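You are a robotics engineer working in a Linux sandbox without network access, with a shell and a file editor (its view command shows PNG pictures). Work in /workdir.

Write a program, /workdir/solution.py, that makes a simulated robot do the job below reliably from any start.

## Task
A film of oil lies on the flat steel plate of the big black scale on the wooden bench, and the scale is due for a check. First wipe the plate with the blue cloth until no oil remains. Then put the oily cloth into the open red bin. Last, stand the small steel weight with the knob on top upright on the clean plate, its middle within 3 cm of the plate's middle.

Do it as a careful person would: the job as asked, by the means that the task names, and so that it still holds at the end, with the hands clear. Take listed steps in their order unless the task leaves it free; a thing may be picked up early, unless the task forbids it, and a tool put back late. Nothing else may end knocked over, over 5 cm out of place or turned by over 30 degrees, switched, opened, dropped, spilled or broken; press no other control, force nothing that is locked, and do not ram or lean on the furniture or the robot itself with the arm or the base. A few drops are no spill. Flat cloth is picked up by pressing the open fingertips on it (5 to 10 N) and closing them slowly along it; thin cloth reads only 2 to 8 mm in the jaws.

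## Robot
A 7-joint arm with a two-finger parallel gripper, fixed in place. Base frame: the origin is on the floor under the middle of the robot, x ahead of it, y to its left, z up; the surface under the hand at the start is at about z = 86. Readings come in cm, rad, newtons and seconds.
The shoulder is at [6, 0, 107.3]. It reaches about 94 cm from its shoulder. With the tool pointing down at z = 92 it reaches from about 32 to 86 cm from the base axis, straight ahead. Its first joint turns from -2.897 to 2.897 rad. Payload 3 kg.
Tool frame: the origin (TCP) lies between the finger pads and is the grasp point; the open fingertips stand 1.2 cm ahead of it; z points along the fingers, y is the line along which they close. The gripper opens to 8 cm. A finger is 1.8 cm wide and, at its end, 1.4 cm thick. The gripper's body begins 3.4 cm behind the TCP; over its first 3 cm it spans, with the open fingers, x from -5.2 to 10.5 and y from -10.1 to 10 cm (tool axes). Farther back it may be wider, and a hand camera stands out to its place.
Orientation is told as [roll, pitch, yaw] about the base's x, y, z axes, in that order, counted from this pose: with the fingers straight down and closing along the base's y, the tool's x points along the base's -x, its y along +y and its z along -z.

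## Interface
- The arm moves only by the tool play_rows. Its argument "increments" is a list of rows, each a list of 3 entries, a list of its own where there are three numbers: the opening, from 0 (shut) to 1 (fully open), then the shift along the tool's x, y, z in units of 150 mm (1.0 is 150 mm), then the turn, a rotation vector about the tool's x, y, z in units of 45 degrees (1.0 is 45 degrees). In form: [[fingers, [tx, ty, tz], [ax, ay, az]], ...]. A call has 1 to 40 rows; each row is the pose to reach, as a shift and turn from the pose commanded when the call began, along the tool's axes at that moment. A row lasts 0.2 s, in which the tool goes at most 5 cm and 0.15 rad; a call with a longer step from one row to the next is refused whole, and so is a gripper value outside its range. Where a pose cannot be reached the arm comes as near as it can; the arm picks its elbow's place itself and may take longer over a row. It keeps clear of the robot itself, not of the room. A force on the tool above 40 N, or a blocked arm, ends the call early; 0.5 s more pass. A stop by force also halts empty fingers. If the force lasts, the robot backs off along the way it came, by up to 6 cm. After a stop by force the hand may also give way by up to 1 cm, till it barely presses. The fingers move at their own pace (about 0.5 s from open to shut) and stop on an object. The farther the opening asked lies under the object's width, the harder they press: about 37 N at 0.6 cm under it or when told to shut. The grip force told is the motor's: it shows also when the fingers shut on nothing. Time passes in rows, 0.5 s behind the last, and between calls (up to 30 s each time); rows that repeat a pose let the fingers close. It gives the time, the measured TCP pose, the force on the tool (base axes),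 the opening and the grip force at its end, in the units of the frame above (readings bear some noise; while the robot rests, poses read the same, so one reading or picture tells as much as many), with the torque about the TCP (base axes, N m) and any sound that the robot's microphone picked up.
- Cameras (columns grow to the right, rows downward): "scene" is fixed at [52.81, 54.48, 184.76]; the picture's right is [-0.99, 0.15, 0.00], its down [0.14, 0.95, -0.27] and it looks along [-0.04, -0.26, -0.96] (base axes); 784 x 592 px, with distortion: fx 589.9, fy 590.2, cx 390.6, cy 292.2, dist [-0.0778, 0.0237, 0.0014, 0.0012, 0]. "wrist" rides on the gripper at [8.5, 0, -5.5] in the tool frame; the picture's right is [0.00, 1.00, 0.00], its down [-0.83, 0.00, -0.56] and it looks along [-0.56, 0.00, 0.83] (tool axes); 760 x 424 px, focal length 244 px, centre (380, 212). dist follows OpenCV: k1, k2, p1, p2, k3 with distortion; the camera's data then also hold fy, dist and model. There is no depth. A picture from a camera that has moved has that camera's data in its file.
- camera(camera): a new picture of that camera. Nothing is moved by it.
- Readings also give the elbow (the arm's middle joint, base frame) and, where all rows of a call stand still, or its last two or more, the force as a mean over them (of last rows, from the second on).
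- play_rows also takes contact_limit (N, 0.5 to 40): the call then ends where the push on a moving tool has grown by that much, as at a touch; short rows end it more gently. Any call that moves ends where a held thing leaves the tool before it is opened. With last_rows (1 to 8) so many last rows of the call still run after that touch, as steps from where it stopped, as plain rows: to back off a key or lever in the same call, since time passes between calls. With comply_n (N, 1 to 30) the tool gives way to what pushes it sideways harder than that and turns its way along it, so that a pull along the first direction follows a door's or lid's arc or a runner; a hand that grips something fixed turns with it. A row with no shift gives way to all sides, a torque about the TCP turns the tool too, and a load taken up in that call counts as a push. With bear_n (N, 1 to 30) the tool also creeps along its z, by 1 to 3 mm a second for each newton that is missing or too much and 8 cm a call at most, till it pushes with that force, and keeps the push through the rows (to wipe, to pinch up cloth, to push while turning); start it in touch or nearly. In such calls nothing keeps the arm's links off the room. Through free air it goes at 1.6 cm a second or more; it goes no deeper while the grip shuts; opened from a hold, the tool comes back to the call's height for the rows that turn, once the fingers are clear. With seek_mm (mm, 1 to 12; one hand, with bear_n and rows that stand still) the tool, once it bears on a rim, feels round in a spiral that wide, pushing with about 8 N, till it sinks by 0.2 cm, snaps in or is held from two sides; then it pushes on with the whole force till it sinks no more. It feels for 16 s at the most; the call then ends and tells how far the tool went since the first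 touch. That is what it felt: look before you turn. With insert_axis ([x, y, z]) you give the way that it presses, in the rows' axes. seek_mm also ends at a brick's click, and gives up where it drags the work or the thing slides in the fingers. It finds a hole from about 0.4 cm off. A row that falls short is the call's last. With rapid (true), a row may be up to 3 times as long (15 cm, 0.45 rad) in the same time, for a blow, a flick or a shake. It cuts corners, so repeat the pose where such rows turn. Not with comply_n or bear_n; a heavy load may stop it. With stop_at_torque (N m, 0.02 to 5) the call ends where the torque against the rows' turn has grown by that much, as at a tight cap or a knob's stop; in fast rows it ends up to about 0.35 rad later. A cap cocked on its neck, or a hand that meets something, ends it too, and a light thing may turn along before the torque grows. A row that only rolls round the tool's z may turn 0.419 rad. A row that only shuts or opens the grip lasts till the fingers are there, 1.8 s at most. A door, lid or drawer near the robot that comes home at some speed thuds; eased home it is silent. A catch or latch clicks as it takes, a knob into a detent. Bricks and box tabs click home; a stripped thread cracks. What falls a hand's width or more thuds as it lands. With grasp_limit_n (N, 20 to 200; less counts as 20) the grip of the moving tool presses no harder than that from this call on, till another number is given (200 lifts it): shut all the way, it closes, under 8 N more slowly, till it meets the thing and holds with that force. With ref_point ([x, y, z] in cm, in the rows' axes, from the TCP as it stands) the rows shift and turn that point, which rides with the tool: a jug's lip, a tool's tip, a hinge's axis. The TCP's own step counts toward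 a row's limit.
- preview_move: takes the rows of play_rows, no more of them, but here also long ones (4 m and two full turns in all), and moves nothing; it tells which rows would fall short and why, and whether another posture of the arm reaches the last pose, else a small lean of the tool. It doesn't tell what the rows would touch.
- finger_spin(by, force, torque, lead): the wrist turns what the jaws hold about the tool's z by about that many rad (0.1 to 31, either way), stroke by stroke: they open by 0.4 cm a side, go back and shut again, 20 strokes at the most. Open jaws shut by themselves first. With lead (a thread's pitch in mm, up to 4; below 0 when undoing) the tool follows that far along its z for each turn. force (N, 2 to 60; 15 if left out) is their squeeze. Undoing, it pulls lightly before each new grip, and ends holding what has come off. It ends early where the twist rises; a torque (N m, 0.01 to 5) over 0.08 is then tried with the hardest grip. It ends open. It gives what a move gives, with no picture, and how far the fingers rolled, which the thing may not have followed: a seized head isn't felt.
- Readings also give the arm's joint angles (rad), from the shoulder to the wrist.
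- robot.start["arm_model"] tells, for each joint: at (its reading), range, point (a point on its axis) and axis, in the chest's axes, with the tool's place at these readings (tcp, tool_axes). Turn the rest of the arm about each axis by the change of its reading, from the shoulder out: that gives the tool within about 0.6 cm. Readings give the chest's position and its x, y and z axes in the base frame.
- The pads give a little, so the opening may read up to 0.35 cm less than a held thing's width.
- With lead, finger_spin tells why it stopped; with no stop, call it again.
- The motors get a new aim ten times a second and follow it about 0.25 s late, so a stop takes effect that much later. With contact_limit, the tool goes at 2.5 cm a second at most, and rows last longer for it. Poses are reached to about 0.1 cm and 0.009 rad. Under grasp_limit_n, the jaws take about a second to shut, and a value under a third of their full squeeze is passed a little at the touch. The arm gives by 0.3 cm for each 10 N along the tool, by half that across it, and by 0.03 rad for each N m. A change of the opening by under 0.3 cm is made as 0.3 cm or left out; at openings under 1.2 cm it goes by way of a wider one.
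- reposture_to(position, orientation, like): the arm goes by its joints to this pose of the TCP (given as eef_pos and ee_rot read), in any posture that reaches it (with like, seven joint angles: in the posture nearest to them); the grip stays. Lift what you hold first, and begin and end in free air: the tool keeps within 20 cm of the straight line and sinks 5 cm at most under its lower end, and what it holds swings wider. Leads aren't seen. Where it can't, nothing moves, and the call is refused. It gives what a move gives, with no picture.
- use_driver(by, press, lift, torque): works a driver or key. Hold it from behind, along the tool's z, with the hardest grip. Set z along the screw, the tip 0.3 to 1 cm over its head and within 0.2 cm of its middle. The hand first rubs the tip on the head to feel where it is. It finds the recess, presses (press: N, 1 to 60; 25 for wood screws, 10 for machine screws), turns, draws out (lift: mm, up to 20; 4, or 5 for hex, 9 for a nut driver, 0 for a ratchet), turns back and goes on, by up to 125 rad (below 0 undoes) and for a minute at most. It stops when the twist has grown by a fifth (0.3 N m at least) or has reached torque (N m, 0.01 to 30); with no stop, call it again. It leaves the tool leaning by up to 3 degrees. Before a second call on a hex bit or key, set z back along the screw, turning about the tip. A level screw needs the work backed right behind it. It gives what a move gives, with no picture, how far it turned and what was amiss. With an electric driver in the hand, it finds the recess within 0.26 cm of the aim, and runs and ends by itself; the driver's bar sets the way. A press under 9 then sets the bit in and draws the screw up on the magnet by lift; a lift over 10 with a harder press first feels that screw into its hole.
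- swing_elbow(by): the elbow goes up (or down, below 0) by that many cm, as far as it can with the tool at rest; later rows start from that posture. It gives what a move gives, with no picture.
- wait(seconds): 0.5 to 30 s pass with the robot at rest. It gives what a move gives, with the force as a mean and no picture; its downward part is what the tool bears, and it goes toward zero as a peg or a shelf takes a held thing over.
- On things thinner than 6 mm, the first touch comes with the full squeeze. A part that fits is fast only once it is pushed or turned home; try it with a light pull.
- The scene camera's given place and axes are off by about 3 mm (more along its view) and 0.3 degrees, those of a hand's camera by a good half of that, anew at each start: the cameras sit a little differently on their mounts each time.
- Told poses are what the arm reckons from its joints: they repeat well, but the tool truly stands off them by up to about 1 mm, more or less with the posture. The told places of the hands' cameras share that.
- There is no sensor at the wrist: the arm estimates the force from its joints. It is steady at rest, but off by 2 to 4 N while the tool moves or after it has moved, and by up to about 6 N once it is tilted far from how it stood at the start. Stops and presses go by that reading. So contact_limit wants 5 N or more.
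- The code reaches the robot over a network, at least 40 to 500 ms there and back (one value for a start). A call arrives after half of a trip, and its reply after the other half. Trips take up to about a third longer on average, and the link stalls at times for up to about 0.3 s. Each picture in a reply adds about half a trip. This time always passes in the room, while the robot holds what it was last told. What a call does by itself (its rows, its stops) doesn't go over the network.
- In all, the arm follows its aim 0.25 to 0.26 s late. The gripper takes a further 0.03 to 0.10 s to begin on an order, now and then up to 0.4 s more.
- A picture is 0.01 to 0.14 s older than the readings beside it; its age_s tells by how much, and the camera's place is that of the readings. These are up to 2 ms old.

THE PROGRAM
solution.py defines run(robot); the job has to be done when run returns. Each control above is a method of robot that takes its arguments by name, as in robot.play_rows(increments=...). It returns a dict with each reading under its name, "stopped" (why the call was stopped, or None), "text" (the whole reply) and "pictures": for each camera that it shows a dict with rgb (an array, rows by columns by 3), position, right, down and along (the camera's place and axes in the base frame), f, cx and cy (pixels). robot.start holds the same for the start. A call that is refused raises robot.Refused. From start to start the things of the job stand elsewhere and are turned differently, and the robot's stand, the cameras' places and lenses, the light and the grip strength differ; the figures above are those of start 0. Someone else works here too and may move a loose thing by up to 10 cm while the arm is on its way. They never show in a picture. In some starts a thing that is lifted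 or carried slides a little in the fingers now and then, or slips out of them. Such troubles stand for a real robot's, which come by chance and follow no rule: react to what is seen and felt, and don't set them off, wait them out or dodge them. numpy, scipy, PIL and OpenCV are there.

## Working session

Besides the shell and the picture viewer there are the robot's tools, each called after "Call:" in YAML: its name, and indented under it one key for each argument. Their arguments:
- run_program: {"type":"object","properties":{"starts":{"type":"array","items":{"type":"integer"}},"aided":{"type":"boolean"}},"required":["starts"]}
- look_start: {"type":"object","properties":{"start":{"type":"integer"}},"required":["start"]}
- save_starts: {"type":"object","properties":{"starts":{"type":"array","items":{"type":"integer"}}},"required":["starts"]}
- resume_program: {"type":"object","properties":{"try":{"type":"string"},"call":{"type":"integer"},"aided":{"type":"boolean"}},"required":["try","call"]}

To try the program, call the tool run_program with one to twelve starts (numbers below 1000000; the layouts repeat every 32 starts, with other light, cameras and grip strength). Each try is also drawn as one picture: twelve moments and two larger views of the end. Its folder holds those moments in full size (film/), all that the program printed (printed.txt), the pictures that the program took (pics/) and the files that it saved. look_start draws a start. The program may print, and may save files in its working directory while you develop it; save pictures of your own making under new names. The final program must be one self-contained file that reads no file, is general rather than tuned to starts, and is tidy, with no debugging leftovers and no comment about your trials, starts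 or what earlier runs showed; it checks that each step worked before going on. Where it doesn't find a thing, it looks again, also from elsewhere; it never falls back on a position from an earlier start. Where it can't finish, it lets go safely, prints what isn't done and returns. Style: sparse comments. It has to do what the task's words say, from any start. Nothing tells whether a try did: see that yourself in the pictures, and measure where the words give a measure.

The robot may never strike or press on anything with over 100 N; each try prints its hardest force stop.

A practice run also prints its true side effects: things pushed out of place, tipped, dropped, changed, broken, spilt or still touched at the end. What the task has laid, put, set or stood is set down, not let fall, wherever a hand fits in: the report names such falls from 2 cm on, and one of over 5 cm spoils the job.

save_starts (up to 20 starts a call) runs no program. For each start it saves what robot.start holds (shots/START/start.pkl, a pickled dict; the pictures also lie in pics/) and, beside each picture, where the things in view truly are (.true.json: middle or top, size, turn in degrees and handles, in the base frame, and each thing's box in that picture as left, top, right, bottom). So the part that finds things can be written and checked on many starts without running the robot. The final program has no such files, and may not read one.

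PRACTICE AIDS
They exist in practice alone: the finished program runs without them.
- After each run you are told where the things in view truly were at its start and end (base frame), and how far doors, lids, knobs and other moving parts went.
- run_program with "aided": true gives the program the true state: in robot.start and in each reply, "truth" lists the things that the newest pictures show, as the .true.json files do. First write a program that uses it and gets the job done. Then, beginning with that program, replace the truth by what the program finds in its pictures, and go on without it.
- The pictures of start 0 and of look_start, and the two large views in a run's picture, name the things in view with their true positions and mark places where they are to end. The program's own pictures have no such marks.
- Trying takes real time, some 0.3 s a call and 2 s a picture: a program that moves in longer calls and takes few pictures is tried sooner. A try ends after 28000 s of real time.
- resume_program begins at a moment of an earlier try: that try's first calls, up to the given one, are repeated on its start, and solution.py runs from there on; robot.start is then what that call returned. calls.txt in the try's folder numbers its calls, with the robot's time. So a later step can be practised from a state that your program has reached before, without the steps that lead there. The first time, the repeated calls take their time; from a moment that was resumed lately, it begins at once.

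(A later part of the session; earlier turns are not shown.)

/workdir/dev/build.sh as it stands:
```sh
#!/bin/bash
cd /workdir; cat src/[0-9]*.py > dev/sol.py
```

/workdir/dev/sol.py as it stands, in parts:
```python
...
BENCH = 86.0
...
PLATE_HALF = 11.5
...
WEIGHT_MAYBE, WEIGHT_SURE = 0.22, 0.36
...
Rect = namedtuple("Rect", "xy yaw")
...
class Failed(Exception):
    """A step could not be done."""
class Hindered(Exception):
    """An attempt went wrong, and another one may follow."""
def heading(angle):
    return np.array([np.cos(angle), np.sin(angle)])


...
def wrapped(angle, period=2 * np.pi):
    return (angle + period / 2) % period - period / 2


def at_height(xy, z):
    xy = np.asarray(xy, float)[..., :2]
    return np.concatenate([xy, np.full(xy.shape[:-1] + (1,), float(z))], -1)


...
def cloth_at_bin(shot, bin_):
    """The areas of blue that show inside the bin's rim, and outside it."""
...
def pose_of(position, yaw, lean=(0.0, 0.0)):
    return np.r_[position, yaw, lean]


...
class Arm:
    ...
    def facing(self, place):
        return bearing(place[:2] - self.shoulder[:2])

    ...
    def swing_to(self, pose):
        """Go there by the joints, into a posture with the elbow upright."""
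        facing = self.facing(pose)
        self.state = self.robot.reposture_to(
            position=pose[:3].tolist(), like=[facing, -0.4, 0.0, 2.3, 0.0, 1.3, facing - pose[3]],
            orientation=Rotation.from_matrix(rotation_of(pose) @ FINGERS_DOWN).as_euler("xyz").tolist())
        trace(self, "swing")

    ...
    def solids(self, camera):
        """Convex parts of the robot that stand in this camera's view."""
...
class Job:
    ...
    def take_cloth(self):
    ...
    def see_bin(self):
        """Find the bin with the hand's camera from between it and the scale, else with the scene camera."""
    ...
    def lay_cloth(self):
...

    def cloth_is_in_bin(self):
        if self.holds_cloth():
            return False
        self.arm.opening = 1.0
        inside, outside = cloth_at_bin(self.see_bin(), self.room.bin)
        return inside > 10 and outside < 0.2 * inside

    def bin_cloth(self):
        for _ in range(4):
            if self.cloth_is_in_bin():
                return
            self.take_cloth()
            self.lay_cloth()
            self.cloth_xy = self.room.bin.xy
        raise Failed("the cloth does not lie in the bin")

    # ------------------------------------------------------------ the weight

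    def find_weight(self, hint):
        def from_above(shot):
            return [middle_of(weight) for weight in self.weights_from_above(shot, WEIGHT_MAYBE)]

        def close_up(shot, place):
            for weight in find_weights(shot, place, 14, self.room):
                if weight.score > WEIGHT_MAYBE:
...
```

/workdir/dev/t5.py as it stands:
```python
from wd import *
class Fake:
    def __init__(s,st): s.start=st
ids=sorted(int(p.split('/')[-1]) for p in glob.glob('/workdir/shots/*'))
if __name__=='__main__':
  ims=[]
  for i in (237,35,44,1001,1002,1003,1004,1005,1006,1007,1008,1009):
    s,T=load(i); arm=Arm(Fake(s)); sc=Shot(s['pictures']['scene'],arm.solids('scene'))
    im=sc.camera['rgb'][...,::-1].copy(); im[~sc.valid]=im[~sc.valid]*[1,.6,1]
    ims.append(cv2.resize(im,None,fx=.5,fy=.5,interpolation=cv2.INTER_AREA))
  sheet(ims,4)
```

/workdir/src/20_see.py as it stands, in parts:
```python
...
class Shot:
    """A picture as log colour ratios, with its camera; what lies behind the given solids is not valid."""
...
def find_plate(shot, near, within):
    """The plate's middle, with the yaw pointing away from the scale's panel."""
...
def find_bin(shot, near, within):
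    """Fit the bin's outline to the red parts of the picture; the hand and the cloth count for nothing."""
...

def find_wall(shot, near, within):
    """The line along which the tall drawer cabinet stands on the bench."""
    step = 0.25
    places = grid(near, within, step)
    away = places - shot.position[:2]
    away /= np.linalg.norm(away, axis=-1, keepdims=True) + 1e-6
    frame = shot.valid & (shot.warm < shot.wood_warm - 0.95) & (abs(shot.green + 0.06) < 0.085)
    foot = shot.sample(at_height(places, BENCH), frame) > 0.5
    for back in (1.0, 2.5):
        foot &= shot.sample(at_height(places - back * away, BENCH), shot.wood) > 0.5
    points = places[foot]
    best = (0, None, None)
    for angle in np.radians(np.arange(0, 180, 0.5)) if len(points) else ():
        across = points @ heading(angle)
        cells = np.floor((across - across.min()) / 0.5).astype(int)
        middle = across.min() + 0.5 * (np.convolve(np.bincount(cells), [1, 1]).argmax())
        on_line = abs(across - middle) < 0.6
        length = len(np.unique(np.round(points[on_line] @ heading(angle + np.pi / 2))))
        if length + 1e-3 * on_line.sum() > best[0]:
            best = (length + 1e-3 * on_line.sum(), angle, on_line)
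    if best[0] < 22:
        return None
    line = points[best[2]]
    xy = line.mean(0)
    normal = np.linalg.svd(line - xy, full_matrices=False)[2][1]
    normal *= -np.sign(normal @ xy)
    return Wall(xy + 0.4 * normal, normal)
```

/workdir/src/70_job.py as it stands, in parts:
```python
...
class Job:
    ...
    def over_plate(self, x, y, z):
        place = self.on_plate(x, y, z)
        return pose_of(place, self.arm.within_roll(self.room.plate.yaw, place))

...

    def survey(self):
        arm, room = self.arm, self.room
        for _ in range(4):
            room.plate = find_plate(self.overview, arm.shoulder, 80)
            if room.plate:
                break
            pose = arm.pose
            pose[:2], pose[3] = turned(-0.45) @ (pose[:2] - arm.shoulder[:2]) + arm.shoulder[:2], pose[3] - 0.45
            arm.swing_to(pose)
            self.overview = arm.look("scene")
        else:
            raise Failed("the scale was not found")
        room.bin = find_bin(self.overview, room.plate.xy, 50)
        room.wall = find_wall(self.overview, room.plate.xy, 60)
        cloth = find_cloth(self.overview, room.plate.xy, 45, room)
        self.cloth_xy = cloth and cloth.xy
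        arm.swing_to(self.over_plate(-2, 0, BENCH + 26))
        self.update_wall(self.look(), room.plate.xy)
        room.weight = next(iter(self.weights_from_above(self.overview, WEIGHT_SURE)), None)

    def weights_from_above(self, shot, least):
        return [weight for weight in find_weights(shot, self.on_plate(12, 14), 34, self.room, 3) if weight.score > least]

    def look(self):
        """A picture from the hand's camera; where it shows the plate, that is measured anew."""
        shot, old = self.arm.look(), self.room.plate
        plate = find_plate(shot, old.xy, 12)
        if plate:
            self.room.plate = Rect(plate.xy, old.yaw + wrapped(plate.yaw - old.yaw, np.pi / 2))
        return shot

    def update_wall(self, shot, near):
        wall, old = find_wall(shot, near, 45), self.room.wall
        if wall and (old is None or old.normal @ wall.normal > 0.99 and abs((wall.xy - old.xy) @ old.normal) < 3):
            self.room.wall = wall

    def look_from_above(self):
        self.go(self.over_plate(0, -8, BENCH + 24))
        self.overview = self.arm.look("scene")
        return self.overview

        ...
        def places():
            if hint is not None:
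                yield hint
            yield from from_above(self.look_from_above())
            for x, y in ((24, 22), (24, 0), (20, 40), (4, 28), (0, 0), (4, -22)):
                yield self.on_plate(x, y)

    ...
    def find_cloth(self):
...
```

```bash
cd /workdir/dev; (OMP_NUM_THREADS=1 OPENBLAS_NUM_THREADS=1 nohup python t8.py > /workdir/out/t8.txt 2>&1 &) ; sleep 5; cd /workdir; python - <<'E'
p='src/70_job.py'; s=open(p).read()
old=s[s.index("    def survey(self):"):s.index("    def weights_from_above")]
new='''    def find_scale(self):
        """Bring the hand over the plate; returns the picture that confirms it from there."""
        arm, room = self.arm, self.room
        shot = Shot(self.robot.start["pictures"]["wrist"], arm.solids("wrist"))
        for _ in range(4):
            room.plate = find_plate(self.overview, arm.shoulder, 80) or find_plate(shot, arm.shoulder, 80)
            if room.plate:
                arm.swing_to(self.over_plate(-2, 0, BENCH + 26))
                shot = arm.look()
                if self.update_plate(shot):
                    return shot
            aside = arm.facing(arm.position) - 0.45
            arm.swing_to(pose_of(at_height(arm.shoulder[:2] + 40 * heading(aside), BENCH + 32), aside))
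            self.overview, shot = arm.look("scene"), arm.look()
        raise Failed("the scale was not found")

    def survey(self):
        room = self.room
        shot = self.find_scale()
        for attempt in range(2):
            overview = self.look_from_above() if attempt else self.overview
            room.bin = find_bin(overview, room.plate.xy, 50) or room.bin
            room.wall = room.wall or find_wall(overview, room.plate.xy, 60)
            cloth = find_cloth(overview, room.plate.xy, 45, room)
            if room.bin and cloth:
                break
        self.cloth_xy = cloth and cloth.xy
        self.update_wall(shot, room.plate.xy)
        room.weight = next(iter(self.weights_from_above(overview, WEIGHT_SURE)), None)

'''
s=s.replace(old,new)
old=s[s.index("    def look(self):"):s.index("    def update_wall")]
new='''    def look(self):
        """A picture from the hand's camera; where it shows the plate, that is measured anew."""
        shot = self.arm.look()
        self.update_plate(shot)
        return shot

    def update_plate(self, shot):
        old = self.room.plate
        plate = find_plate(shot, old.xy, 12)
        if plate:
            self.room.plate = Rect(plate.xy, old.yaw + wrapped(plate.yaw - old.yaw, np.pi / 2))
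        return plate is not None

'''
s=s.replace(old,new)
open(p,'w').write(s)
E
grep -h 'find_plate\|pic wrist' runs/015_start23[2-9]/trace.txt | head -30; for d in runs/014_* runs/015_*; do echo $d $(grep '^# find_plate' $d/trace.txt | sed -n 2p) $(grep -c 'find_plate None' $d/trace.txt) $(grep -c 'find_plate' $d/trace.txt) $(grep '^# find_wall' $d/trace.txt | head -3); done
```

```text
# find_plate ([47.0, 15.74], 0.0)
# pic wrist 0
# find_plate ([46.5, 15.99], -3.14)
# pic wrist 1
# find_plate None
# pic wrist 2
# find_plate None
# pic wrist 3
# find_plate ([46.75, 15.49], -1.59)
# pic wrist 4
# find_plate ([46.5, 16.24], 1.57)
# pic wrist 5
# find_plate ([46.75, 15.74], -1.57)
# pic wrist 6
# find_plate ([46.5, 16.23], 1.59)
# pic wrist 7
# find_plate ([47.0, 15.73], -1.61)
# pic wrist 8
# find_plate ([47.25, 15.98], 1.57)
# pic wrist 10
# find_plate None
# pic wrist 11
# pic wrist 12
# find_plate ([46.75, 15.98], 0.02)
# find_plate None
# find_plate ([41.25, 16.25], 0.0)
# pic wrist 1
# find_plate ([41.25, 16.0], 0.0)
# pic wrist 2
# find_plate None
runs/014_start224 # find_plate ([51.53, 26.01], 0.0) 7 20 # find_wall None # find_wall None # find_wall None
runs/014_start225 # find_plate ([46.49, 26.01], 0.0) 5 15 # find_wall None # find_wall None # find_wall ([82.55, 57.96], [-1.0, -0.01])
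runs/014_start226 # find_plate ([51.74, 16.0], 0.0) 3 12 # find_wall ([87.91, 38.76], [-1.0, 0.0]) # find_wall ([58.98, 35.95], [-0.06, -1.0]) # find_wall ([88.34, 43.74], [-1.0, -0.0])
runs/014_start227 # find_plate ([46.73, 21.01], 0.0) 3 12 # find_wall None # find_wall None # find_wall None
runs/014_start228 # find_plate ([51.49, 25.74], 0.0) 3 12 # find_wall ([87.61, 54.27], [-1.0, -0.0]) # find_wall ([57.27, 45.72], [-0.07, -1.0]) # find_wall ([88.21, 47.58], [-1.0, -0.0])
runs/014_start229 # find_plate ([46.5, 21.25], 0.0) 3 12 # find_wall ([82.9, 47.81], [-1.0, 0.0]) # find_wall None # find_wall ([82.72, 45.8], [-1.0, 0.0])
runs/014_start230 # find_plate ([51.49, 21.0], -1.57) 3 12 # find_wall ([88.49, 43.94], [-1.0, -0.0]) # find_wall ([87.9, 35.2], [-1.0, -0.01]) # find_wall ([87.96, 47.34], [-1.0, -0.0])
runs/014_start231 # find_plate ([51.49, 26.0], 0.0) 3 12 # find_wall ([87.45, 48.63], [-1.0, -0.0]) # find_wall None # find_wall ([88.04, 50.33], [-1.0, -0.0])
runs/015_start232 # find_plate ([46.5, 15.99], -3.14) 3 12 # find_wall ([83.19, 41.82], [-1.0, -0.01]) # find_wall None # find_wall ([83.37, 44.04], [-1.0, -0.0])
runs/015_start233 # find_plate ([41.25, 16.25], 0.0) 4 13 # find_wall ([77.41, 47.65], [-1.0, 0.0]) # find_wall ([47.01, 35.96], [-0.08, -1.0]) # find_wall ([77.59, 41.8], [-1.0, 0.0])
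runs/015_start234 # find_plate ([51.25, 16.04], -3.14) 5 14 # find_wall ([87.54, 35.9], [-1.0, 0.0]) # find_wall None # find_wall ([87.66, 44.56], [-1.0, -0.0])
runs/015_start235 # find_plate ([46.25, 20.75], -3.14) 5 14 # find_wall ([83.59, 39.69], [-1.0, -0.0]) # find_wall None # find_wall ([82.69, 45.53], [-1.0, -0.0])
runs/015_start236 # find_plate ([41.51, 16.0], 0.0) 3 12 # find_wall ([78.44, 36.89], [-1.0, 0.0]) # find_wall None # find_wall ([77.94, 44.25], [-1.0, 0.0])
runs/015_start237 # find_plate None 1 2 # find_wall None # find_wall None
runs/015_start238 # find_plate ([51.49, 21.01], 0.0) 3 12 # find_wall ([87.81, 51.58], [-1.0, -0.0]) # find_wall None # find_wall ([88.1, 44.84], [-1.0, -0.0])
runs/015_start239 # find_plate ([46.51, 21.01], 0.0) 3 12 # find_wall ([82.62, 54.07], [-1.0, -0.0]) # find_wall None # find_wall ([82.8, 47.47], [-1.0, 0.0])
```

```bash
cd /workdir; python - <<'E'
p='src/20_see.py'; s=open(p).read()
s=s.replace('''def find_wall(shot, near, within):
    """The line along which the tall drawer cabinet stands on the bench."""''','''def find_wall(shot, near, within, plate):
    """The line along which the tall drawer cabinet stands on the bench, behind the scale."""''')
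s=s.replace('''    points = places[foot]
    best = (0, None, None)
    for angle in np.radians(np.arange(0, 180, 0.5)) if len(points) else ():''','''    points = places[foot & ((places - plate.xy) @ heading(plate.yaw) > 2 * PLATE_HALF)]
    best = (0, None, None)
    for angle in plate.yaw + np.radians(np.arange(-30, 30, 0.5)) if len(points) else ():''')
s=s.replace("    normal *= -np.sign(normal @ xy)\n","    normal *= -np.sign(normal @ heading(plate.yaw))\n")
open(p,'w').write(s)
p='src/70_job.py'; s=open(p).read()
s=s.replace("find_wall(overview, room.plate.xy, 60)","find_wall(overview, room.plate.xy, 60, room.plate)")
s=s.replace("find_wall(shot, near, 45), self.room.wall","find_wall(shot, near, 45, self.room.plate), self.room.wall")
open(p,'w').write(s)
E
grep -c . out/t8.txt; for d in runs/014_start224 runs/014_start227; do grep '^# find_wall' $d/trace.txt; done; sleep 420; cat out/t8.txt
```

```text
0
# find_wall None
# find_wall None
# find_wall None
# find_wall ([87.91, 51.12], [-1.0, -0.0])
# find_wall None
# find_wall None
# find_wall None
# find_wall ([88.58, 38.49], [-1.0, -0.01])
# find_wall None
# find_wall ([87.9, 50.92], [-1.0, -0.0])
# find_wall ([88.06, 41.02], [-1.0, -0.01])
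# find_wall ([88.43, 48.94], [-1.0, 0.0])
# find_wall ([88.52, 42.21], [-1.0, 0.0])
# find_wall None
# find_wall None
# find_wall None
# find_wall ([83.26, 36.34], [-1.0, -0.0])
# find_wall ([83.31, 35.93], [-1.0, 0.0])
```

```bash
sleep 200; cat /workdir/out/t8.txt; ps aux | grep t8 | head
```

```text
agent     5815  0.0  0.0   4320  2660 ?        S    20:10   0:00 grep t8
```

```bash
sleep 100; cat /workdir/out/t8.txt
```

```text
bin none [1018]
bin bad [(47, [1.7, 1.8])]
wall none [3, 9, 10, 14, 17, 20, 28, 36, 41, 43, 48, 52, 55, 57, 61, 78, 83, 94, 121, 122, 126, 237, 1001, 1005, 1009, 1010, 1011, 1012, 1016, 1017, 1021, 1022, 1024, 1025, 1026, 1029, 1033, 1036, 1038, 1040, 1043, 1053, 1054, 1058, 1059, 1068, 1069, 1070, 1071, 1073, 1074, 1084, 1088, 1092, 1094, 1097]
wall bad []
cloth none []
cloth bad []
w none []
w bad []
```

```bash
cd /workdir; python - <<'E'
p='src/70_job.py'; s=open(p).read()
old=s[s.index("    def bin_cloth(self):"):s.index("    # ------------------------------------------------------------ the weight")]
new='''    def bin_cloth(self):
        self.take_cloth()
        self.lay_cloth()
        self.arm.opening = 1.0
        inside, outside = cloth_at_bin(self.see_bin(), self.room.bin)
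        if inside < 10 or outside > 0.2 * inside:
            raise Hindered("the cloth does not lie in the bin")

'''
print(s[s.index("    def cloth_is_in_bin"):s.index("    def bin_cloth(self):")])
old2=s[s.index("    def bin_cloth(self):"):s.index("    # ------------------------------------------------------------ the weight")]
new2='''    def bin_cloth(self):
        lays = 0
        while not self.cloth_is_in_bin():
            if lays == 4:
                raise Failed("the cloth does not lie in the bin")
            self.take_cloth()
            self.lay_cloth()
            self.cloth_xy = self.room.bin.xy
            lays += 1

'''
s=s.replace(old2,new2); open(p,'w').write(s)
E
bash dev/build.sh; cp dev/sol.py solution.py; python -c "import ast;ast.parse(open('/workdir/solution.py').read())"
```

```text
    def cloth_is_in_bin(self):
        if self.holds_cloth():
            return False
        self.arm.opening = 1.0
        inside, outside = cloth_at_bin(self.see_bin(), self.room.bin)
        return inside > 10 and outside < 0.2 * inside
```

Call:
run_program:
  starts: [237,240,241,242,243,244,245,246]

```text
start 237: the program ran to its end; ended at 176 s after 70 calls; force stops 0; side effects: none; picture: runs/021_start237/film.png
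truly, at the start (base frame, cm): microfiber cloth middle [48.2, 45.8, 86.1], its own corners [[38.4, 56.1, 86.2], [37.9, 36.6, 86.1], [57.1, 35.9, 86.1], [58.1, 55.5, 86.1]], 100% lying open; reject bin middle [26.6, 46.5, 88.7], turned -176.0 degrees; check weight middle [68.7, 47.8, 88.7], turned 32.0 degrees; postal scale pan top top [41.6, 16.0, 91.2], turned -90.0 degrees; postal scale pan middle [41.6, 16.0, 90.9], slid to 0.0 (shut -0.1, open 0.9); postal scale middle [38.1, 15.5, 87.7], turned -90.0 degrees; postal scale power switch middle [26.1, 25.4, 89.2], turned to -9.0 degrees (shut -9.0, open 9.0); insert press ram middle [75.0, -3.0, 113.6], slid to -0.0 (shut -0.2, open 7.2); insert press power switch middle [75.6, 8.5, 90.8], turned to -9.0 degrees (shut -9.0, open 9.0); sensor housing middle [50.0, -15.0, 87.2], turned -107.0 degrees; insert press lever middle [75.9, -8.8, 124.7], turned to -0.0 degrees (shut 0.0, open 75.0); hardware cabinet springs drawer middle [85.2, 21.0, 108.8], slid to 0.0 (shut 0.0, open 12.5); insert press sliding jig middle [72.7, -3.0, 88.2], slid to 0.0 (shut 0.0, open 10.0); star knob middle [81.5, 31.5, 101.8], turned -6.0 degrees; hardware cabinet clips drawer middle [85.2, 21.0, 102.0], slid to 0.0 (shut 0.0, open 12.5)
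truly, at the end (base frame, cm): microfiber cloth middle [26.6, 46.5, 88.4], its own corners [[24.2, 45.8, 86.5], [25.9, 49.4, 86.4], [27.8, 50.4, 86.4], [31.0, 44.6, 86.6]], 21% lying open; reject bin middle [26.6, 46.5, 88.7], turned -176.0 degrees; check weight middle [41.7, 16.1, 93.9], turned 153.0 degrees; postal scale pan top top [41.6, 16.0, 91.2], turned -90.0 degrees; postal scale pan middle [41.6, 16.0, 90.9], slid to 0.01 (shut -0.1, open 0.9); postal scale middle [38.1, 15.5, 87.7], turned -90.0 degrees; postal scale power switch middle [26.1, 25.4, 89.2], turned to -9.0 degrees (shut -9.0, open 9.0); insert press power switch middle [75.6, 8.5, 90.8], turned to -9.0 degrees (shut -9.0, open 9.0); insert press ram middle [75.0, -3.0, 113.6], slid to -0.0 (shut -0.2, open 7.2); sensor housing middle [50.0, -15.0, 87.2], turned -107.0 degrees; insert press sliding jig middle [72.7, -3.0, 88.2], slid to 0.0 (shut 0.0, open 10.0); star knob middle [81.5, 31.5, 101.8], turned -6.0 degrees; hardware cabinet springs drawer middle [85.2, 21.0, 108.8], slid to 0.0 (shut 0.0, open 12.5); hardware cabinet clips drawer middle [85.2, 21.0, 102.0], slid to 0.0 (shut 0.0, open 12.5); nut middle [81.0, 31.5, 94.1], turned -90.0 degrees; washer middle [84.5, 21.0, 93.9], turned -90.0 degrees
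truly, parts that move: postal scale pan slides from -1 (shut) to 9 (open) mm: 0 at the start, 0 to 0.6 on the way, 0.1 at the end; postal scale power switch turns from -9 (shut) to 9 (open) degrees: -9 at the start, -9 to -9 on the way, -9 at the end; insert press ram slides from -2 (shut) to 72 (open) mm: -0 at the start, -0 to -0 on the way, -0 at the end; insert press power switch turns from -9 (shut) to 9 (open) degrees: -9 at the start, -9 to -9 on the way, -9 at the end; insert press lever turns from 0 (shut) to 75 (open) degrees: -0 at the start, -0 to -0 on the way, -0 at the end; hardware cabinet springs drawer slides from 0 (shut) to 125 (open) mm: 0 at the start, 0 to 0 on the way, 0 at the end; insert press sliding jig slides from 0 (shut) to 100 (open) mm: 0 at the start, 0 to 0 on the way, 0 at the end; hardware cabinet clips drawer slides from 0 (shut) to 125 (open) mm: 0 at the start, 0 to 0 on the way, 0 at the end
The plate is wiped, the cloth is in the bin and the weight stands on the plate.

start 240: the program ran to its end; ended at 175 s after 70 calls; force stops 0; side effects: none; picture: runs/021_start240/film.png
truly, at the start (base frame, cm): microfiber cloth middle [53.2, 45.8, 86.1], its own corners [[43.4, 56.1, 86.2], [42.9, 36.6, 86.1], [62.1, 35.9, 86.1], [63.1, 55.5, 86.1]], 100% lying open; reject bin middle [33.4, 44.3, 88.7], turned -104.0 degrees; check weight middle [74.1, 48.3, 88.7], turned -170.0 degrees; postal scale pan top top [46.6, 16.0, 91.2], turned -90.0 degrees; postal scale power switch middle [31.1, 25.4, 89.2], turned to -9.0 degrees (shut -9.0, open 9.0); postal scale pan middle [46.6, 16.0, 90.9], slid to 0.0 (shut -0.1, open 0.9); magnifier lamp head middle [14.0, 55.4, 120.7], turned to 0.1 degrees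 (shut -45.0, open 45.0); postal scale middle [43.1, 15.5, 87.7], turned -90.0 degrees; postal scale tare button middle [31.3, 6.8, 89.1], slid to -0.0 (shut 0.0, open 0.2)
truly, at the end (base frame, cm): microfiber cloth middle [33.9, 43.7, 88.1], its own corners [[33.3, 46.8, 86.4], [32.9, 36.9, 87.2], [35.7, 42.4, 87.1], [38.9, 44.4, 86.4]], 25% lying open; reject bin middle [33.4, 44.3, 88.7], turned -104.0 degrees; check weight middle [46.8, 16.1, 93.9], turned -78.0 degrees; postal scale pan top top [46.6, 16.0, 91.2], turned -90.0 degrees; postal scale pan middle [46.6, 16.0, 90.9], slid to 0.01 (shut -0.1, open 0.9); postal scale middle [43.1, 15.6, 87.7], turned -90.0 degrees; postal scale power switch middle [31.1, 25.4, 89.2], turned to -9.0 degrees (shut -9.0, open 9.0); insert press power switch middle [80.6, 8.5, 90.8], turned to -9.0 degrees (shut -9.0, open 9.0); insert press ram middle [80.0, -3.0, 113.6], slid to -0.0 (shut -0.2, open 7.2); sensor housing middle [55.0, -15.0, 87.2], turned -107.0 degrees; insert press sliding jig middle [77.7, -3.0, 88.2], slid to 0.0 (shut 0.0, open 10.0); hardware cabinet springs drawer middle [90.2, 21.0, 108.8], slid to 0.0 (shut 0.0, open 12.5); hardware cabinet clips drawer middle [90.2, 21.0, 102.0], slid to 0.0 (shut 0.0, open 12.5); nut middle [86.0, 31.5, 94.1], turned -90.0 degrees; washer middle [89.5, 21.0, 93.9], turned -90.0 degrees; hardware cabinet washers drawer middle [90.2, 21.0, 95.2], slid to 0.0 (shut 0.0, open 12.5)
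truly, parts that move: postal scale power switch turns from -9 (shut) to 9 (open) degrees: -9 at the start, -9 to -9 on the way, -9 at the end; postal scale pan slides from -1 (shut) to 9 (open) mm: 0 at the start, 0 to 0.6 on the way, 0.1 at the end; magnifier lamp head turns from -45 (shut) to 45 (open) degrees: 0.1 at the start, 0.1 to 0.1 on the way, 0.1 at the end; postal scale tare button slides from 0 (shut) to 2 (open) mm: -0 at the start, -0 to -0 on the way, -0 at the end; insert press ram slides from -2 (shut) to 72 (open) mm: -0 at the start, -0 to -0 on the way, -0 at the end; insert press power switch turns from -9 (shut) to 9 (open) degrees: -9 at the start, -9 to -9 on the way, -9 at the end; insert press sliding jig slides from 0 (shut) to 100 (open) mm: 0 at the start, 0 to 0 on the way, 0 at the end; color fan deck purple leaf turns from -80 (shut) to 80 (open) degrees: 42 at the start, 42 to 42 on the way, 42 at the end
The plate is wiped, the cloth is in the bin and the weight stands on the plate.

start 241: the program ran to its end; ended at 169 s after 70 calls; force stops 0; side effects: none; picture: runs/021_start241/film.png
truly, at the start (base frame, cm): microfiber cloth middle [53.2, 45.8, 86.1], its own corners [[43.4, 56.1, 86.2], [42.9, 36.6, 86.1], [62.1, 35.9, 86.1], [63.1, 55.5, 86.1]], 100% lying open; reject bin middle [32.2, 40.9, 88.7], turned -27.0 degrees; check weight middle [67.5, 39.7, 88.7], turned -88.0 degrees; postal scale pan top top [46.6, 16.0, 91.2], turned -90.0 degrees; postal scale pan middle [46.6, 16.0, 90.9], slid to 0.0 (shut -0.1, open 0.9); postal scale power switch middle [31.1, 25.4, 89.2], turned to -9.0 degrees (shut -9.0, open 9.0); postal scale tare button middle [31.3, 6.8, 89.1], slid to -0.0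 (shut 0.0, open 0.2); postal scale middle [43.1, 15.5, 87.7], turned -90.0 degrees; magnifier lamp head middle [14.0, 55.4, 120.7], turned to 0.1 degrees (shut -45.0, open 45.0)
truly, at the end (base frame, cm): microfiber cloth middle [31.8, 39.9, 88.0], its own corners [[34.0, 41.7, 86.4], [25.3, 42.7, 86.4], [29.6, 43.9, 86.6], [34.2, 37.0, 86.4]], 23% lying open; reject bin middle [32.2, 40.9, 88.7], turned -27.0 degrees; check weight middle [46.7, 16.1, 93.9], turned -88.0 degrees; postal scale pan top top [46.6, 16.0, 91.2], turned -90.0 degrees; postal scale pan middle [46.6, 16.0, 90.9], slid to 0.01 (shut -0.1, open 0.9); postal scale middle [43.1, 15.5, 87.7], turned -90.0 degrees; postal scale power switch middle [31.1, 25.4, 89.2], turned to -9.0 degrees (shut -9.0, open 9.0); postal scale tare button middle [31.3, 6.8, 89.1], slid to -0.0 (shut 0.0, open 0.2); insert press power switch middle [80.6, 8.5, 90.8], turned to -9.0 degrees (shut -9.0, open 9.0); insert press ram middle [80.0, -3.0, 113.6], slid to -0.0 (shut -0.2, open 7.2); sensor housing middle [55.0, -15.0, 87.2], turned -107.0 degrees; insert press sliding jig middle [77.7, -3.0, 88.2], slid to 0.0 (shut 0.0, open 10.0); hardware cabinet springs drawer middle [90.2, 21.0, 108.8], slid to 0.0 (shut 0.0, open 12.5); hardware cabinet clips drawer middle [90.2, 21.0, 102.0], slid to 0.0 (shut 0.0, open 12.5); nut middle [86.0, 31.5, 94.1], turned -90.0 degrees; washer middle [89.5, 21.0, 93.9], turned -90.0 degrees
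truly, parts that move: postal scale pan slides from -1 (shut) to 9 (open) mm: 0 at the start, 0 to 0.6 on the way, 0.1 at the end; postal scale power switch turns from -9 (shut) to 9 (open) degrees: -9 at the start, -9 to -9 on the way, -9 at the end; postal scale tare button slides from 0 (shut) to 2 (open) mm: -0 at the start, -0 to -0 on the way, -0 at the end; magnifier lamp head turns from -45 (shut) to 45 (open) degrees: 0.1 at the start, 0.1 to 0.1 on the way, 0.1 at the end; insert press ram slides from -2 (shut) to 72 (open) mm: -0 at the start, -0 to -0 on the way, -0 at the end; insert press power switch turns from -9 (shut) to 9 (open) degrees: -9 at the start, -9 to -9 on the way, -9 at the end; color fan deck purple leaf turns from -80 (shut) to 80 (open) degrees: 42 at the start, 42 to 42 on the way, 42 at the end; color fan deck pink leaf turns from -80 (shut) to 80 (open) degrees: 30 at the start, 30 to 30 on the way, 30 at the end
The plate is wiped, the cloth is in the bin and the weight stands on the plate.

start 242: the program ran to its end; ended at 196 s after 70 calls; force stops 0; side effects: none; picture: runs/021_start242/film.png
truly, at the start (base frame, cm): microfiber cloth middle [53.2, 50.8, 86.1], its own corners [[43.4, 61.1, 86.2], [42.9, 41.6, 86.1], [62.1, 40.9, 86.1], [63.1, 60.5, 86.1]], 100% lying open; reject bin middle [33.0, 47.4, 88.7], turned 61.0 degrees; check weight middle [75.3, 16.5, 88.7], turned 64.0 degrees; postal scale pan top top [46.6, 21.0, 91.2], turned -90.0 degrees; magnifier lamp head middle [14.0, 60.4, 120.7], turned to 0.1 degrees (shut -45.0, open 45.0); postal scale power switch middle [31.1, 30.4, 89.2], turned to -9.0 degrees (shut -9.0, open 9.0); safety goggles middle [-1.0, 58.0, 89.7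], turned 0.0 degrees; insulating tape middle [-10.0, 45.0, 86.9], turned -90.0 degrees; postal scale tare button middle [31.3, 11.8, 89.1], slid to -0.0 (shut 0.0, open 0.2); magnifier lamp arm middle [14.0, 83.9, 118.7], turned to 0.0 degrees (shut -50.0, open 50.0)
truly, at the end (base frame, cm): microfiber cloth middle [32.4, 47.2, 88.1], its own corners [[33.4, 47.9, 86.4], [28.4, 47.3, 86.4], [33.4, 48.3, 86.6], [29.4, 51.8, 86.9]], 22% lying open; reject bin middle [33.0, 47.4, 88.7], turned 61.0 degrees; check weight middle [46.2, 21.1, 93.9], turned -174.0 degrees; postal scale pan top top [46.6, 21.0, 91.2], turned -90.0 degrees; postal scale pan middle [46.6, 21.0, 90.9], slid to 0.01 (shut -0.1, open 0.9); postal scale middle [43.1, 20.5, 87.7], turned -90.0 degrees; postal scale power switch middle [31.1, 30.4, 89.2], turned to -9.0 degrees (shut -9.0, open 9.0); insert press power switch middle [80.6, 13.5, 90.8], turned to -9.0 degrees (shut -9.0, open 9.0); insert press ram middle [80.0, 2.0, 113.6], slid to -0.0 (shut -0.2, open 7.2); sensor housing middle [55.0, -10.0, 87.2], turned -107.0 degrees; insert press sliding jig middle [77.7, 2.0, 88.2], slid to 0.0 (shut 0.0, open 10.0); hardware cabinet springs drawer middle [90.2, 26.0, 108.8], slid to 0.0 (shut 0.0, open 12.5); hardware cabinet clips drawer middle [90.2, 26.0, 102.0], slid to 0.0 (shut 0.0, open 12.5); nut middle [86.0, 36.5, 94.1], turned -90.0 degrees; washer middle [89.5, 26.0, 93.9], turned -90.0 degrees; hardware cabinet washers drawer middle [90.2, 26.0, 95.2], slid to 0.0 (shut 0.0, open 12.5)
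truly, parts that move: magnifier lamp head turns from -45 (shut) to 45 (open) degrees: 0.1 at the start, 0.1 to 0.1 on the way, 0.1 at the end; postal scale power switch turns from -9 (shut) to 9 (open) degrees: -9 at the start, -9 to -9 on the way, -9 at the end; postal scale tare button slides from 0 (shut) to 2 (open) mm: -0 at the start, -0 to -0 on the way, -0 at the end; magnifier lamp arm turns from -50 (shut) to 50 (open) degrees: 0 at the start, 0 to 0 on the way, 0 at the end; postal scale pan slides from -1 (shut) to 9 (open) mm: 0 at the start, 0 to 0.6 on the way, 0.1 at the end; insert press ram slides from -2 (shut) to 72 (open) mm: -0 at the start, -0 to -0 on the way, -0 at the end; insert press power switch turns from -9 (shut) to 9 (open) degrees: -9 at the start, -9 to -9 on the way, -9 at the end; insert press sliding jig slides from 0 (shut) to 100 (open) mm: 0 at the start, 0 to 0 on the way, 0 at the end
The plate is wiped, the cloth is in the bin and the weight stands on the plate.

start 243: the program ran to its end; ended at 197 s after 70 calls; force stops 0; side effects: none; picture: runs/021_start243/film.png
truly, at the start (base frame, cm): microfiber cloth middle [53.2, 50.8, 86.1], its own corners [[43.4, 61.1, 86.2], [42.9, 41.6, 86.1], [62.1, 40.9, 86.1], [63.1, 60.5, 86.1]], 100% lying open; reject bin middle [31.6, 56.6, 88.7], turned 85.0 degrees; check weight middle [72.6, 15.5, 88.7], turned 9.0 degrees; postal scale pan top top [46.6, 21.0, 91.2], turned -90.0 degrees; insert press ram middle [80.0, 2.0, 113.6], slid to -0.0 (shut -0.2, open 7.2); sensor housing middle [55.0, -10.0, 87.2], turned -107.0 degrees; postal scale pan middle [46.6, 21.0, 90.9], slid to 0.0 (shut -0.1, open 0.9); sensor housing middle [55.0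, -17.0, 87.2], turned -101.0 degrees; postal scale middle [43.1, 20.5, 87.7], turned -90.0 degrees; insert press sliding jig middle [77.7, 2.0, 88.2], slid to 0.0 (shut 0.0, open 10.0); postal scale tare button middle [31.3, 11.8, 89.1], slid to -0.0 (shut 0.0, open 0.2); arbor press ram middle [80.0, -27.0, 110.7], slid to 0.0 (shut -0.2, open 7.2); insert press power switch middle [80.6, 13.5, 90.8], turned to -9.0 degrees (shut -9.0, open 9.0); idler wheel middle [55.0, -27.0, 86.8], turned -90.0 degrees; hardware cabinet springs drawer middle [90.2, 26.0, 108.8], slid to 0.0 (shut 0.0, open 12.5); idler wheel middle [55.0, -33.5, 86.8], turned -90.0 degrees
truly, at the end (base frame, cm): microfiber cloth middle [31.5, 56.2, 88.4], its own corners [[30.0, 56.1, 86.4], [28.7, 54.7, 86.4], [29.5, 57.8, 86.7], [32.3, 58.6, 86.4]], 22% lying open; reject bin middle [31.6, 56.6, 88.7], turned 85.0 degrees; check weight middle [46.7, 21.3, 93.9], turned 103.0 degrees; postal scale pan top top [46.6, 21.0, 91.2], turned -90.0 degrees; postal scale pan middle [46.6, 21.0, 90.9], slid to 0.01 (shut -0.1, open 0.9); postal scale middle [43.1, 20.5, 87.7], turned -90.0 degrees; postal scale power switch middle [31.1, 30.4, 89.2], turned to -9.0 degrees (shut -9.0, open 9.0); insert press power switch middle [80.6, 13.5, 90.8], turned to -9.0 degrees (shut -9.0, open 9.0); insert press ram middle [80.0, 2.0, 113.6], slid to -0.0 (shut -0.2, open 7.2); sensor housing middle [55.0, -10.0, 87.2], turned -107.0 degrees; insert press sliding jig middle [77.7, 2.0, 88.2], slid to 0.0 (shut 0.0, open 10.0); hardware cabinet springs drawer middle [90.2, 26.0, 108.8], slid to 0.0 (shut 0.0, open 12.5); hardware cabinet clips drawer middle [90.2, 26.0, 102.0], slid to 0.0 (shut 0.0,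 open 12.5); nut middle [86.0, 36.5, 94.1], turned -90.0 degrees; washer middle [89.5, 26.0, 93.9], turned -90.0 degrees; hardware cabinet washers drawer middle [90.2, 26.0, 95.2], slid to 0.0 (shut 0.0, open 12.5)
truly, parts that move: insert press ram slides from -2 (shut) to 72 (open) mm: -0 at the start, -0 to -0 on the way, -0 at the end; postal scale pan slides from -1 (shut) to 9 (open) mm: 0 at the start, 0 to 0.5 on the way, 0.1 at the end; insert press sliding jig slides from 0 (shut) to 100 (open) mm: 0 at the start, 0 to 0 on the way, 0 at the end; postal scale tare button slides from 0 (shut) to 2 (open) mm: -0 at the start, -0 to -0 on the way, -0 at the end; arbor press ram slides from -2 (shut) to 72 (open) mm: 0 at the start, 0 to 0 on the way, 0 at the end; insert press power switch turns from -9 (shut) to 9 (open) degrees: -9 at the start, -9 to -9 on the way, -9 at the end; hardware cabinet springs drawer slides from 0 (shut) to 125 (open) mm: 0 at the start, 0 to 0 on the way, 0 at the end; postal scale power switch turns from -9 (shut) to 9 (open) degrees: -9 at the start, -9 to -9 on the way, -9 at the end
The plate is wiped, the cloth is in the bin and the weight stands on the plate.

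start 244: the program ran to its end; ended at 273 s after 127 calls; force stops 0; side effects: none; picture: runs/021_start244/film.png
truly, at the start (base frame, cm): microfiber cloth middle [53.2, 50.8, 86.1], its own corners [[43.4, 61.1, 86.2], [42.9, 41.6, 86.1], [62.1, 40.9, 86.1], [63.1, 60.5, 86.1]], 100% lying open; reject bin middle [31.7, 43.7, 88.7], turned -104.0 degrees; check weight middle [70.6, 57.0, 88.7], turned 50.0 degrees; postal scale pan top top [46.6, 21.0, 91.2], turned -90.0 degrees; postal scale tare button middle [31.3, 11.8, 89.1], slid to -0.0 (shut 0.0, open 0.2); postal scale pan middle [46.6, 21.0, 90.9], slid to 0.0 (shut -0.1, open 0.9); sensor housing middle [55.0, -10.0, 87.2], turned -107.0 degrees; postal scale middle [43.1, 20.5, 87.7], turned -90.0 degrees; insert press ram middle [80.0, 2.0, 113.6], slid to -0.0 (shut -0.2, open 7.2); insert press lever middle [80.9, -3.8, 124.7], turned to -0.0 degrees (shut 0.0, open 75.0); sensor housing middle [55.0, -17.0, 87.2], turned -101.0 degrees; postal scale power switch middle [31.1, 30.4, 89.2], turned to -9.0 degrees (shut -9.0, open 9.0)
truly, at the end (base frame, cm): microfiber cloth middle [31.9, 42.9, 88.1], its own corners [[27.7, 44.8, 86.4], [29.3, 39.7, 86.7], [32.9, 43.0, 86.4], [34.2, 45.6, 86.5]], 21% lying open; reject bin middle [31.7, 43.7, 88.7], turned -104.0 degrees; check weight middle [47.0, 21.0, 93.9], turned 48.0 degrees; postal scale pan top top [46.6, 21.0, 91.2], turned -90.0 degrees; postal scale pan middle [46.6, 21.0, 90.9], slid to 0.01 (shut -0.1, open 0.9); postal scale middle [43.1, 20.5, 87.7], turned -90.0 degrees; postal scale power switch middle [31.1, 30.4, 89.2], turned to -9.0 degrees (shut -9.0, open 9.0); insert press power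 switch middle [80.6, 13.5, 90.8], turned to -9.0 degrees (shut -9.0, open 9.0); insert press ram middle [80.0, 2.0, 113.6], slid to -0.0 (shut -0.2, open 7.2); sensor housing middle [55.0, -10.0, 87.2], turned -107.0 degrees; insert press sliding jig middle [77.7, 2.0, 88.2], slid to 0.0 (shut 0.0, open 10.0); star knob middle [86.5, 36.5, 101.8], turned -6.0 degrees; hardware cabinet springs drawer middle [90.2, 26.0, 108.8], slid to 0.0 (shut 0.0, open 12.5); hardware cabinet clips drawer middle [90.2, 26.0, 102.0], slid to 0.0 (shut 0.0, open 12.5); nut middle [86.0, 36.5, 94.1], turned -90.0 degrees; washer middle [89.5, 26.0, 93.9], turned -90.0 degrees
truly, parts that move: postal scale tare button slides from 0 (shut) to 2 (open) mm: -0 at the start, -0 to -0 on the way, -0 at the end; postal scale pan slides from -1 (shut) to 9 (open) mm: 0 at the start, 0 to 0.6 on the way, 0.1 at the end; insert press ram slides from -2 (shut) to 72 (open) mm: -0 at the start, -0 to -0 on the way, -0 at the end; insert press lever turns from 0 (shut) to 75 (open) degrees: -0 at the start, -0 to -0 on the way, -0 at the end; postal scale power switch turns from -9 (shut) to 9 (open) degrees: -9 at the start, -9 to -9 on the way, -9 at the end; insert press power switch turns from -9 (shut) to 9 (open) degrees: -9 at the start, -9 to -9 on the way, -9 at the end; color fan deck purple leaf turns from -80 (shut) to 80 (open) degrees: 42 at the start, 42 to 42 on the way, 42 at the end; color fan deck pink leaf turns from -80 (shut) to 80 (open) degrees: 30 at the start, 30 to 30 on the way, 30 at the end
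Trying again: the weight is not where it was seen
Trying again: the weight slipped out
Trying again: the weight slipped out
Trying again: the weight slipped out
Trying again: the weight slipped out
The plate is wiped, the cloth is in the bin and the weight stands on the plate.

start 245: the program ran to its end; ended at 176 s after 70 calls; force stops 0; side effects: none; picture: runs/021_start245/film.png
truly, at the start (base frame, cm): microfiber cloth middle [53.2, 55.8, 86.1], its own corners [[43.4, 66.1, 86.2], [42.9, 46.6, 86.1], [62.1, 45.9, 86.1], [63.1, 65.5, 86.1]], 100% lying open; reject bin middle [34.6, 57.1, 88.7], turned -99.0 degrees; check weight middle [72.6, 34.7, 88.7], turned 168.0 degrees; postal scale pan top top [46.6, 26.0, 91.2], turned -90.0 degrees; insert press ram middle [80.0, 7.0, 113.6], slid to -0.0 (shut -0.2, open 7.2); insert press lever middle [80.9, 1.2, 124.7], turned to -0.0 degrees (shut 0.0, open 75.0); sensor housing middle [55.0, -5.0, 87.2], turned -107.0 degrees; postal scale pan middle [46.6, 26.0, 90.9], slid to 0.0 (shut -0.1, open 0.9); sensor housing middle [55.0, -12.0, 87.2], turned -101.0 degrees; postal scale middle [43.1, 25.5, 87.7], turned -90.0 degrees; postal scale tare button middle [31.3, 16.8, 89.1], slid to -0.0 (shut 0.0, open 0.2); insert press sliding jig middle [77.7, 7.0, 88.2], slid to 0.0 (shut 0.0, open 10.0); arbor press ram middle [80.0, -22.0, 110.7], slid to 0.0 (shut -0.2, open 7.2); insert press power switch middle [80.6, 18.5, 90.8], turned to -9.0 degrees (shut -9.0, open 9.0); idler wheel middle [55.0, -22.0, 86.8], turned -90.0 degrees
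truly, at the end (base frame, cm): microfiber cloth middle [35.1, 57.4, 88.3], its own corners [[33.2, 52.7, 86.4], [36.9, 53.2, 86.4], [36.0, 61.6, 86.4], [36.0, 60.9, 86.6]], 23% lying open; reject bin middle [34.6, 57.1, 88.7], turned -99.0 degrees; check weight middle [46.9, 26.3, 93.9], turned -177.0 degrees; postal scale pan top top [46.6, 26.0, 91.2], turned -90.0 degrees; postal scale pan middle [46.6, 26.0, 90.9], slid to 0.01 (shut -0.1, open 0.9); postal scale middle [43.1, 25.5, 87.7], turned -90.0 degrees; postal scale power switch middle [31.1, 35.4, 89.2], turned to -9.0 degrees (shut -9.0, open 9.0); postal scale tare button middle [31.3, 16.8, 89.1], slid to -0.0 (shut 0.0, open 0.2); insert press power switch middle [80.6, 18.5, 90.8], turned to -9.0 degrees (shut -9.0, open 9.0); insert press ram middle [80.0, 7.0, 113.6], slid to -0.0 (shut -0.2, open 7.2); sensor housing middle [55.0, -5.0, 87.2], turned -107.0 degrees; washer middle [86.0, 31.0, 93.9], turned -90.0 degrees; disc magnet middle [87.0, 39.0, 107.6], turned -90.0 degrees; insert press sliding jig middle [77.7, 7.0, 88.2], slid to 0.0 (shut 0.0, open 10.0); disc magnet middle [87.0, 41.5, 107.6], turned -90.0 degrees; star knob middle [86.5, 41.5, 101.8], turned -6.0 degrees
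truly, parts that move: insert press ram slides from -2 (shut) to 72 (open) mm: -0 at the start, -0 to -0 on the way, -0 at the end; insert press lever turns from 0 (shut) to 75 (open) degrees: -0 at the start, -0 to -0 on the way, -0 at the end; postal scale pan slides from -1 (shut) to 9 (open) mm: 0 at the start, 0 to 0.5 on the way, 0.1 at the end; postal scale tare button slides from 0 (shut) to 2 (open) mm: -0 at the start, -0 to -0 on the way, -0 at the end; insert press sliding jig slides from 0 (shut) to 100 (open) mm: 0 at the start, 0 to 0 on the way, 0 at the end; arbor press ram slides from -2 (shut) to 72 (open) mm: 0 at the start, 0 to 0 on the way, 0 at the end; insert press power switch turns from -9 (shut) to 9 (open) degrees: -9 at the start, -9 to -9 on the way, -9 at the end; postal scale power switch turns from -9 (shut) to 9 (open) degrees: -9 at the start, -9 to -9 on the way, -9 at the end
The plate is wiped, the cloth is in the bin and the weight stands on the plate.

start 246: the program ran to its end; ended at 312 s after 160 calls; force stops 0; side effects: check weight tipped; picture: runs/021_start246/film.png
truly, at the start (base frame, cm): microfiber cloth middle [53.2, 50.8, 86.1], its own corners [[43.4, 61.1, 86.2], [42.9, 41.6, 86.1], [62.1, 40.9, 86.1], [63.1, 60.5, 86.1]], 100% lying open; reject bin middle [32.2, 44.2, 88.7], turned 42.0 degrees; check weight middle [75.6, 25.8, 88.7], turned -104.0 degrees; postal scale pan top top [46.6, 21.0, 91.2], turned -90.0 degrees; postal scale pan middle [46.6, 21.0, 90.9], slid to 0.0 (shut -0.1, open 0.9); postal scale tare button middle [31.3, 11.8, 89.1], slid to -0.0 (shut 0.0, open 0.2); postal scale middle [43.1, 20.5, 87.7], turned -90.0 degrees; postal scale power switch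 middle [31.1, 30.4, 89.2], turned to -9.0 degrees (shut -9.0, open 9.0); insert press ram middle [80.0, 2.0, 113.6], slid to -0.0 (shut -0.2, open 7.2)
truly, at the end (base frame, cm): microfiber cloth middle [32.9, 44.6, 87.9], its own corners [[31.1, 43.0, 86.4], [25.8, 45.3, 86.4], [32.2, 47.1, 86.4], [34.5, 45.3, 86.4]], 21% lying open; reject bin middle [32.2, 44.2, 88.7], turned 42.0 degrees; check weight middle [62.4, 7.0, 87.4], turned -34.0 degrees; postal scale pan top top [46.5, 21.0, 91.2], turned -90.0 degrees; insert press ram middle [80.0, 2.0, 113.6], slid to -0.0 (shut -0.2, open 7.2); insert press sliding jig middle [77.7, 2.0, 88.2], slid to 0.0 (shut 0.0, open 10.0); insert press power switch middle [80.6, 13.5, 90.8], turned to -9.0 degrees (shut -9.0, open 9.0); postal scale pan middle [46.5, 21.0, 90.9], slid to 0.0 (shut -0.1, open 0.9); insert press lever middle [80.9, -3.8, 124.7], turned to -0.0 degrees (shut 0.0, open 75.0); postal scale middle [43.0, 20.5, 87.7], turned -90.0 degrees; postal scale tare button middle [31.2, 11.8, 89.1], slid to -0.0 (shut 0.0, open 0.2); arbor press ram middle [80.0, -27.0, 110.7], slid to 0.0 (shut -0.2, open 7.2); hardware cabinet springs drawer middle [90.2, 26.0, 108.8], slid to 0.0 (shut 0.0, open 12.5); hardware cabinet clips drawer middle [90.2, 26.0, 102.0], slid to 0.0 (shut 0.0, open 12.5); hardware cabinet washers drawer middle [90.2, 26.0, 95.2], slid to 0.0 (shut 0.0, open 12.5); arbor press sliding jig middle [77.7, -27.0, 88.2], slid to 0.0 (shut 0.0, open 10.0)
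truly, parts that move: postal scale pan slides from -1 (shut) to 9 (open) mm: 0 at the start, 0 to 0.8 on the way, 0 at the end; postal scale tare button slides from 0 (shut) to 2 (open) mm: -0 at the start, -0 to -0 on the way, -0 at the end; postal scale power switch turns from -9 (shut) to 9 (open) degrees: -9 at the start, -9 to -9 on the way, -9 at the end; insert press ram slides from -2 (shut) to 72 (open) mm: -0 at the start, -0 to -0 on the way, -0 at the end; insert press power switch turns from -9 (shut) to 9 (open) degrees: -9 at the start, -9 to -9 on the way, -9 at the end; insert press sliding jig slides from 0 (shut) to 100 (open) mm: 0 at the start, 0 to 0 on the way, 0 at the end; color fan deck purple leaf turns from -80 (shut) to 80 (open) degrees: 42 at the start, 42 to 42 on the way, 42 at the end; color fan deck pink leaf turns from -80 (shut) to 80 (open) degrees: 30 at the start, 30 to 30 on the way, 30 at the end
Trying again: the weight slipped out
Trying again: the fingers missed the weight
Trying again: the fingers missed the weight
Trying again: the fingers missed the weight
Trying again: the fingers missed the weight
Trying again: the fingers missed the weight
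Trying again: the fingers missed the weight
Trying again: the fingers missed the weight
Trying again: the fingers missed the weight
Trying again: the fingers missed the weight
Stopped: the weight does not stand on the plate. Not done: standing the weight on the plate.
```

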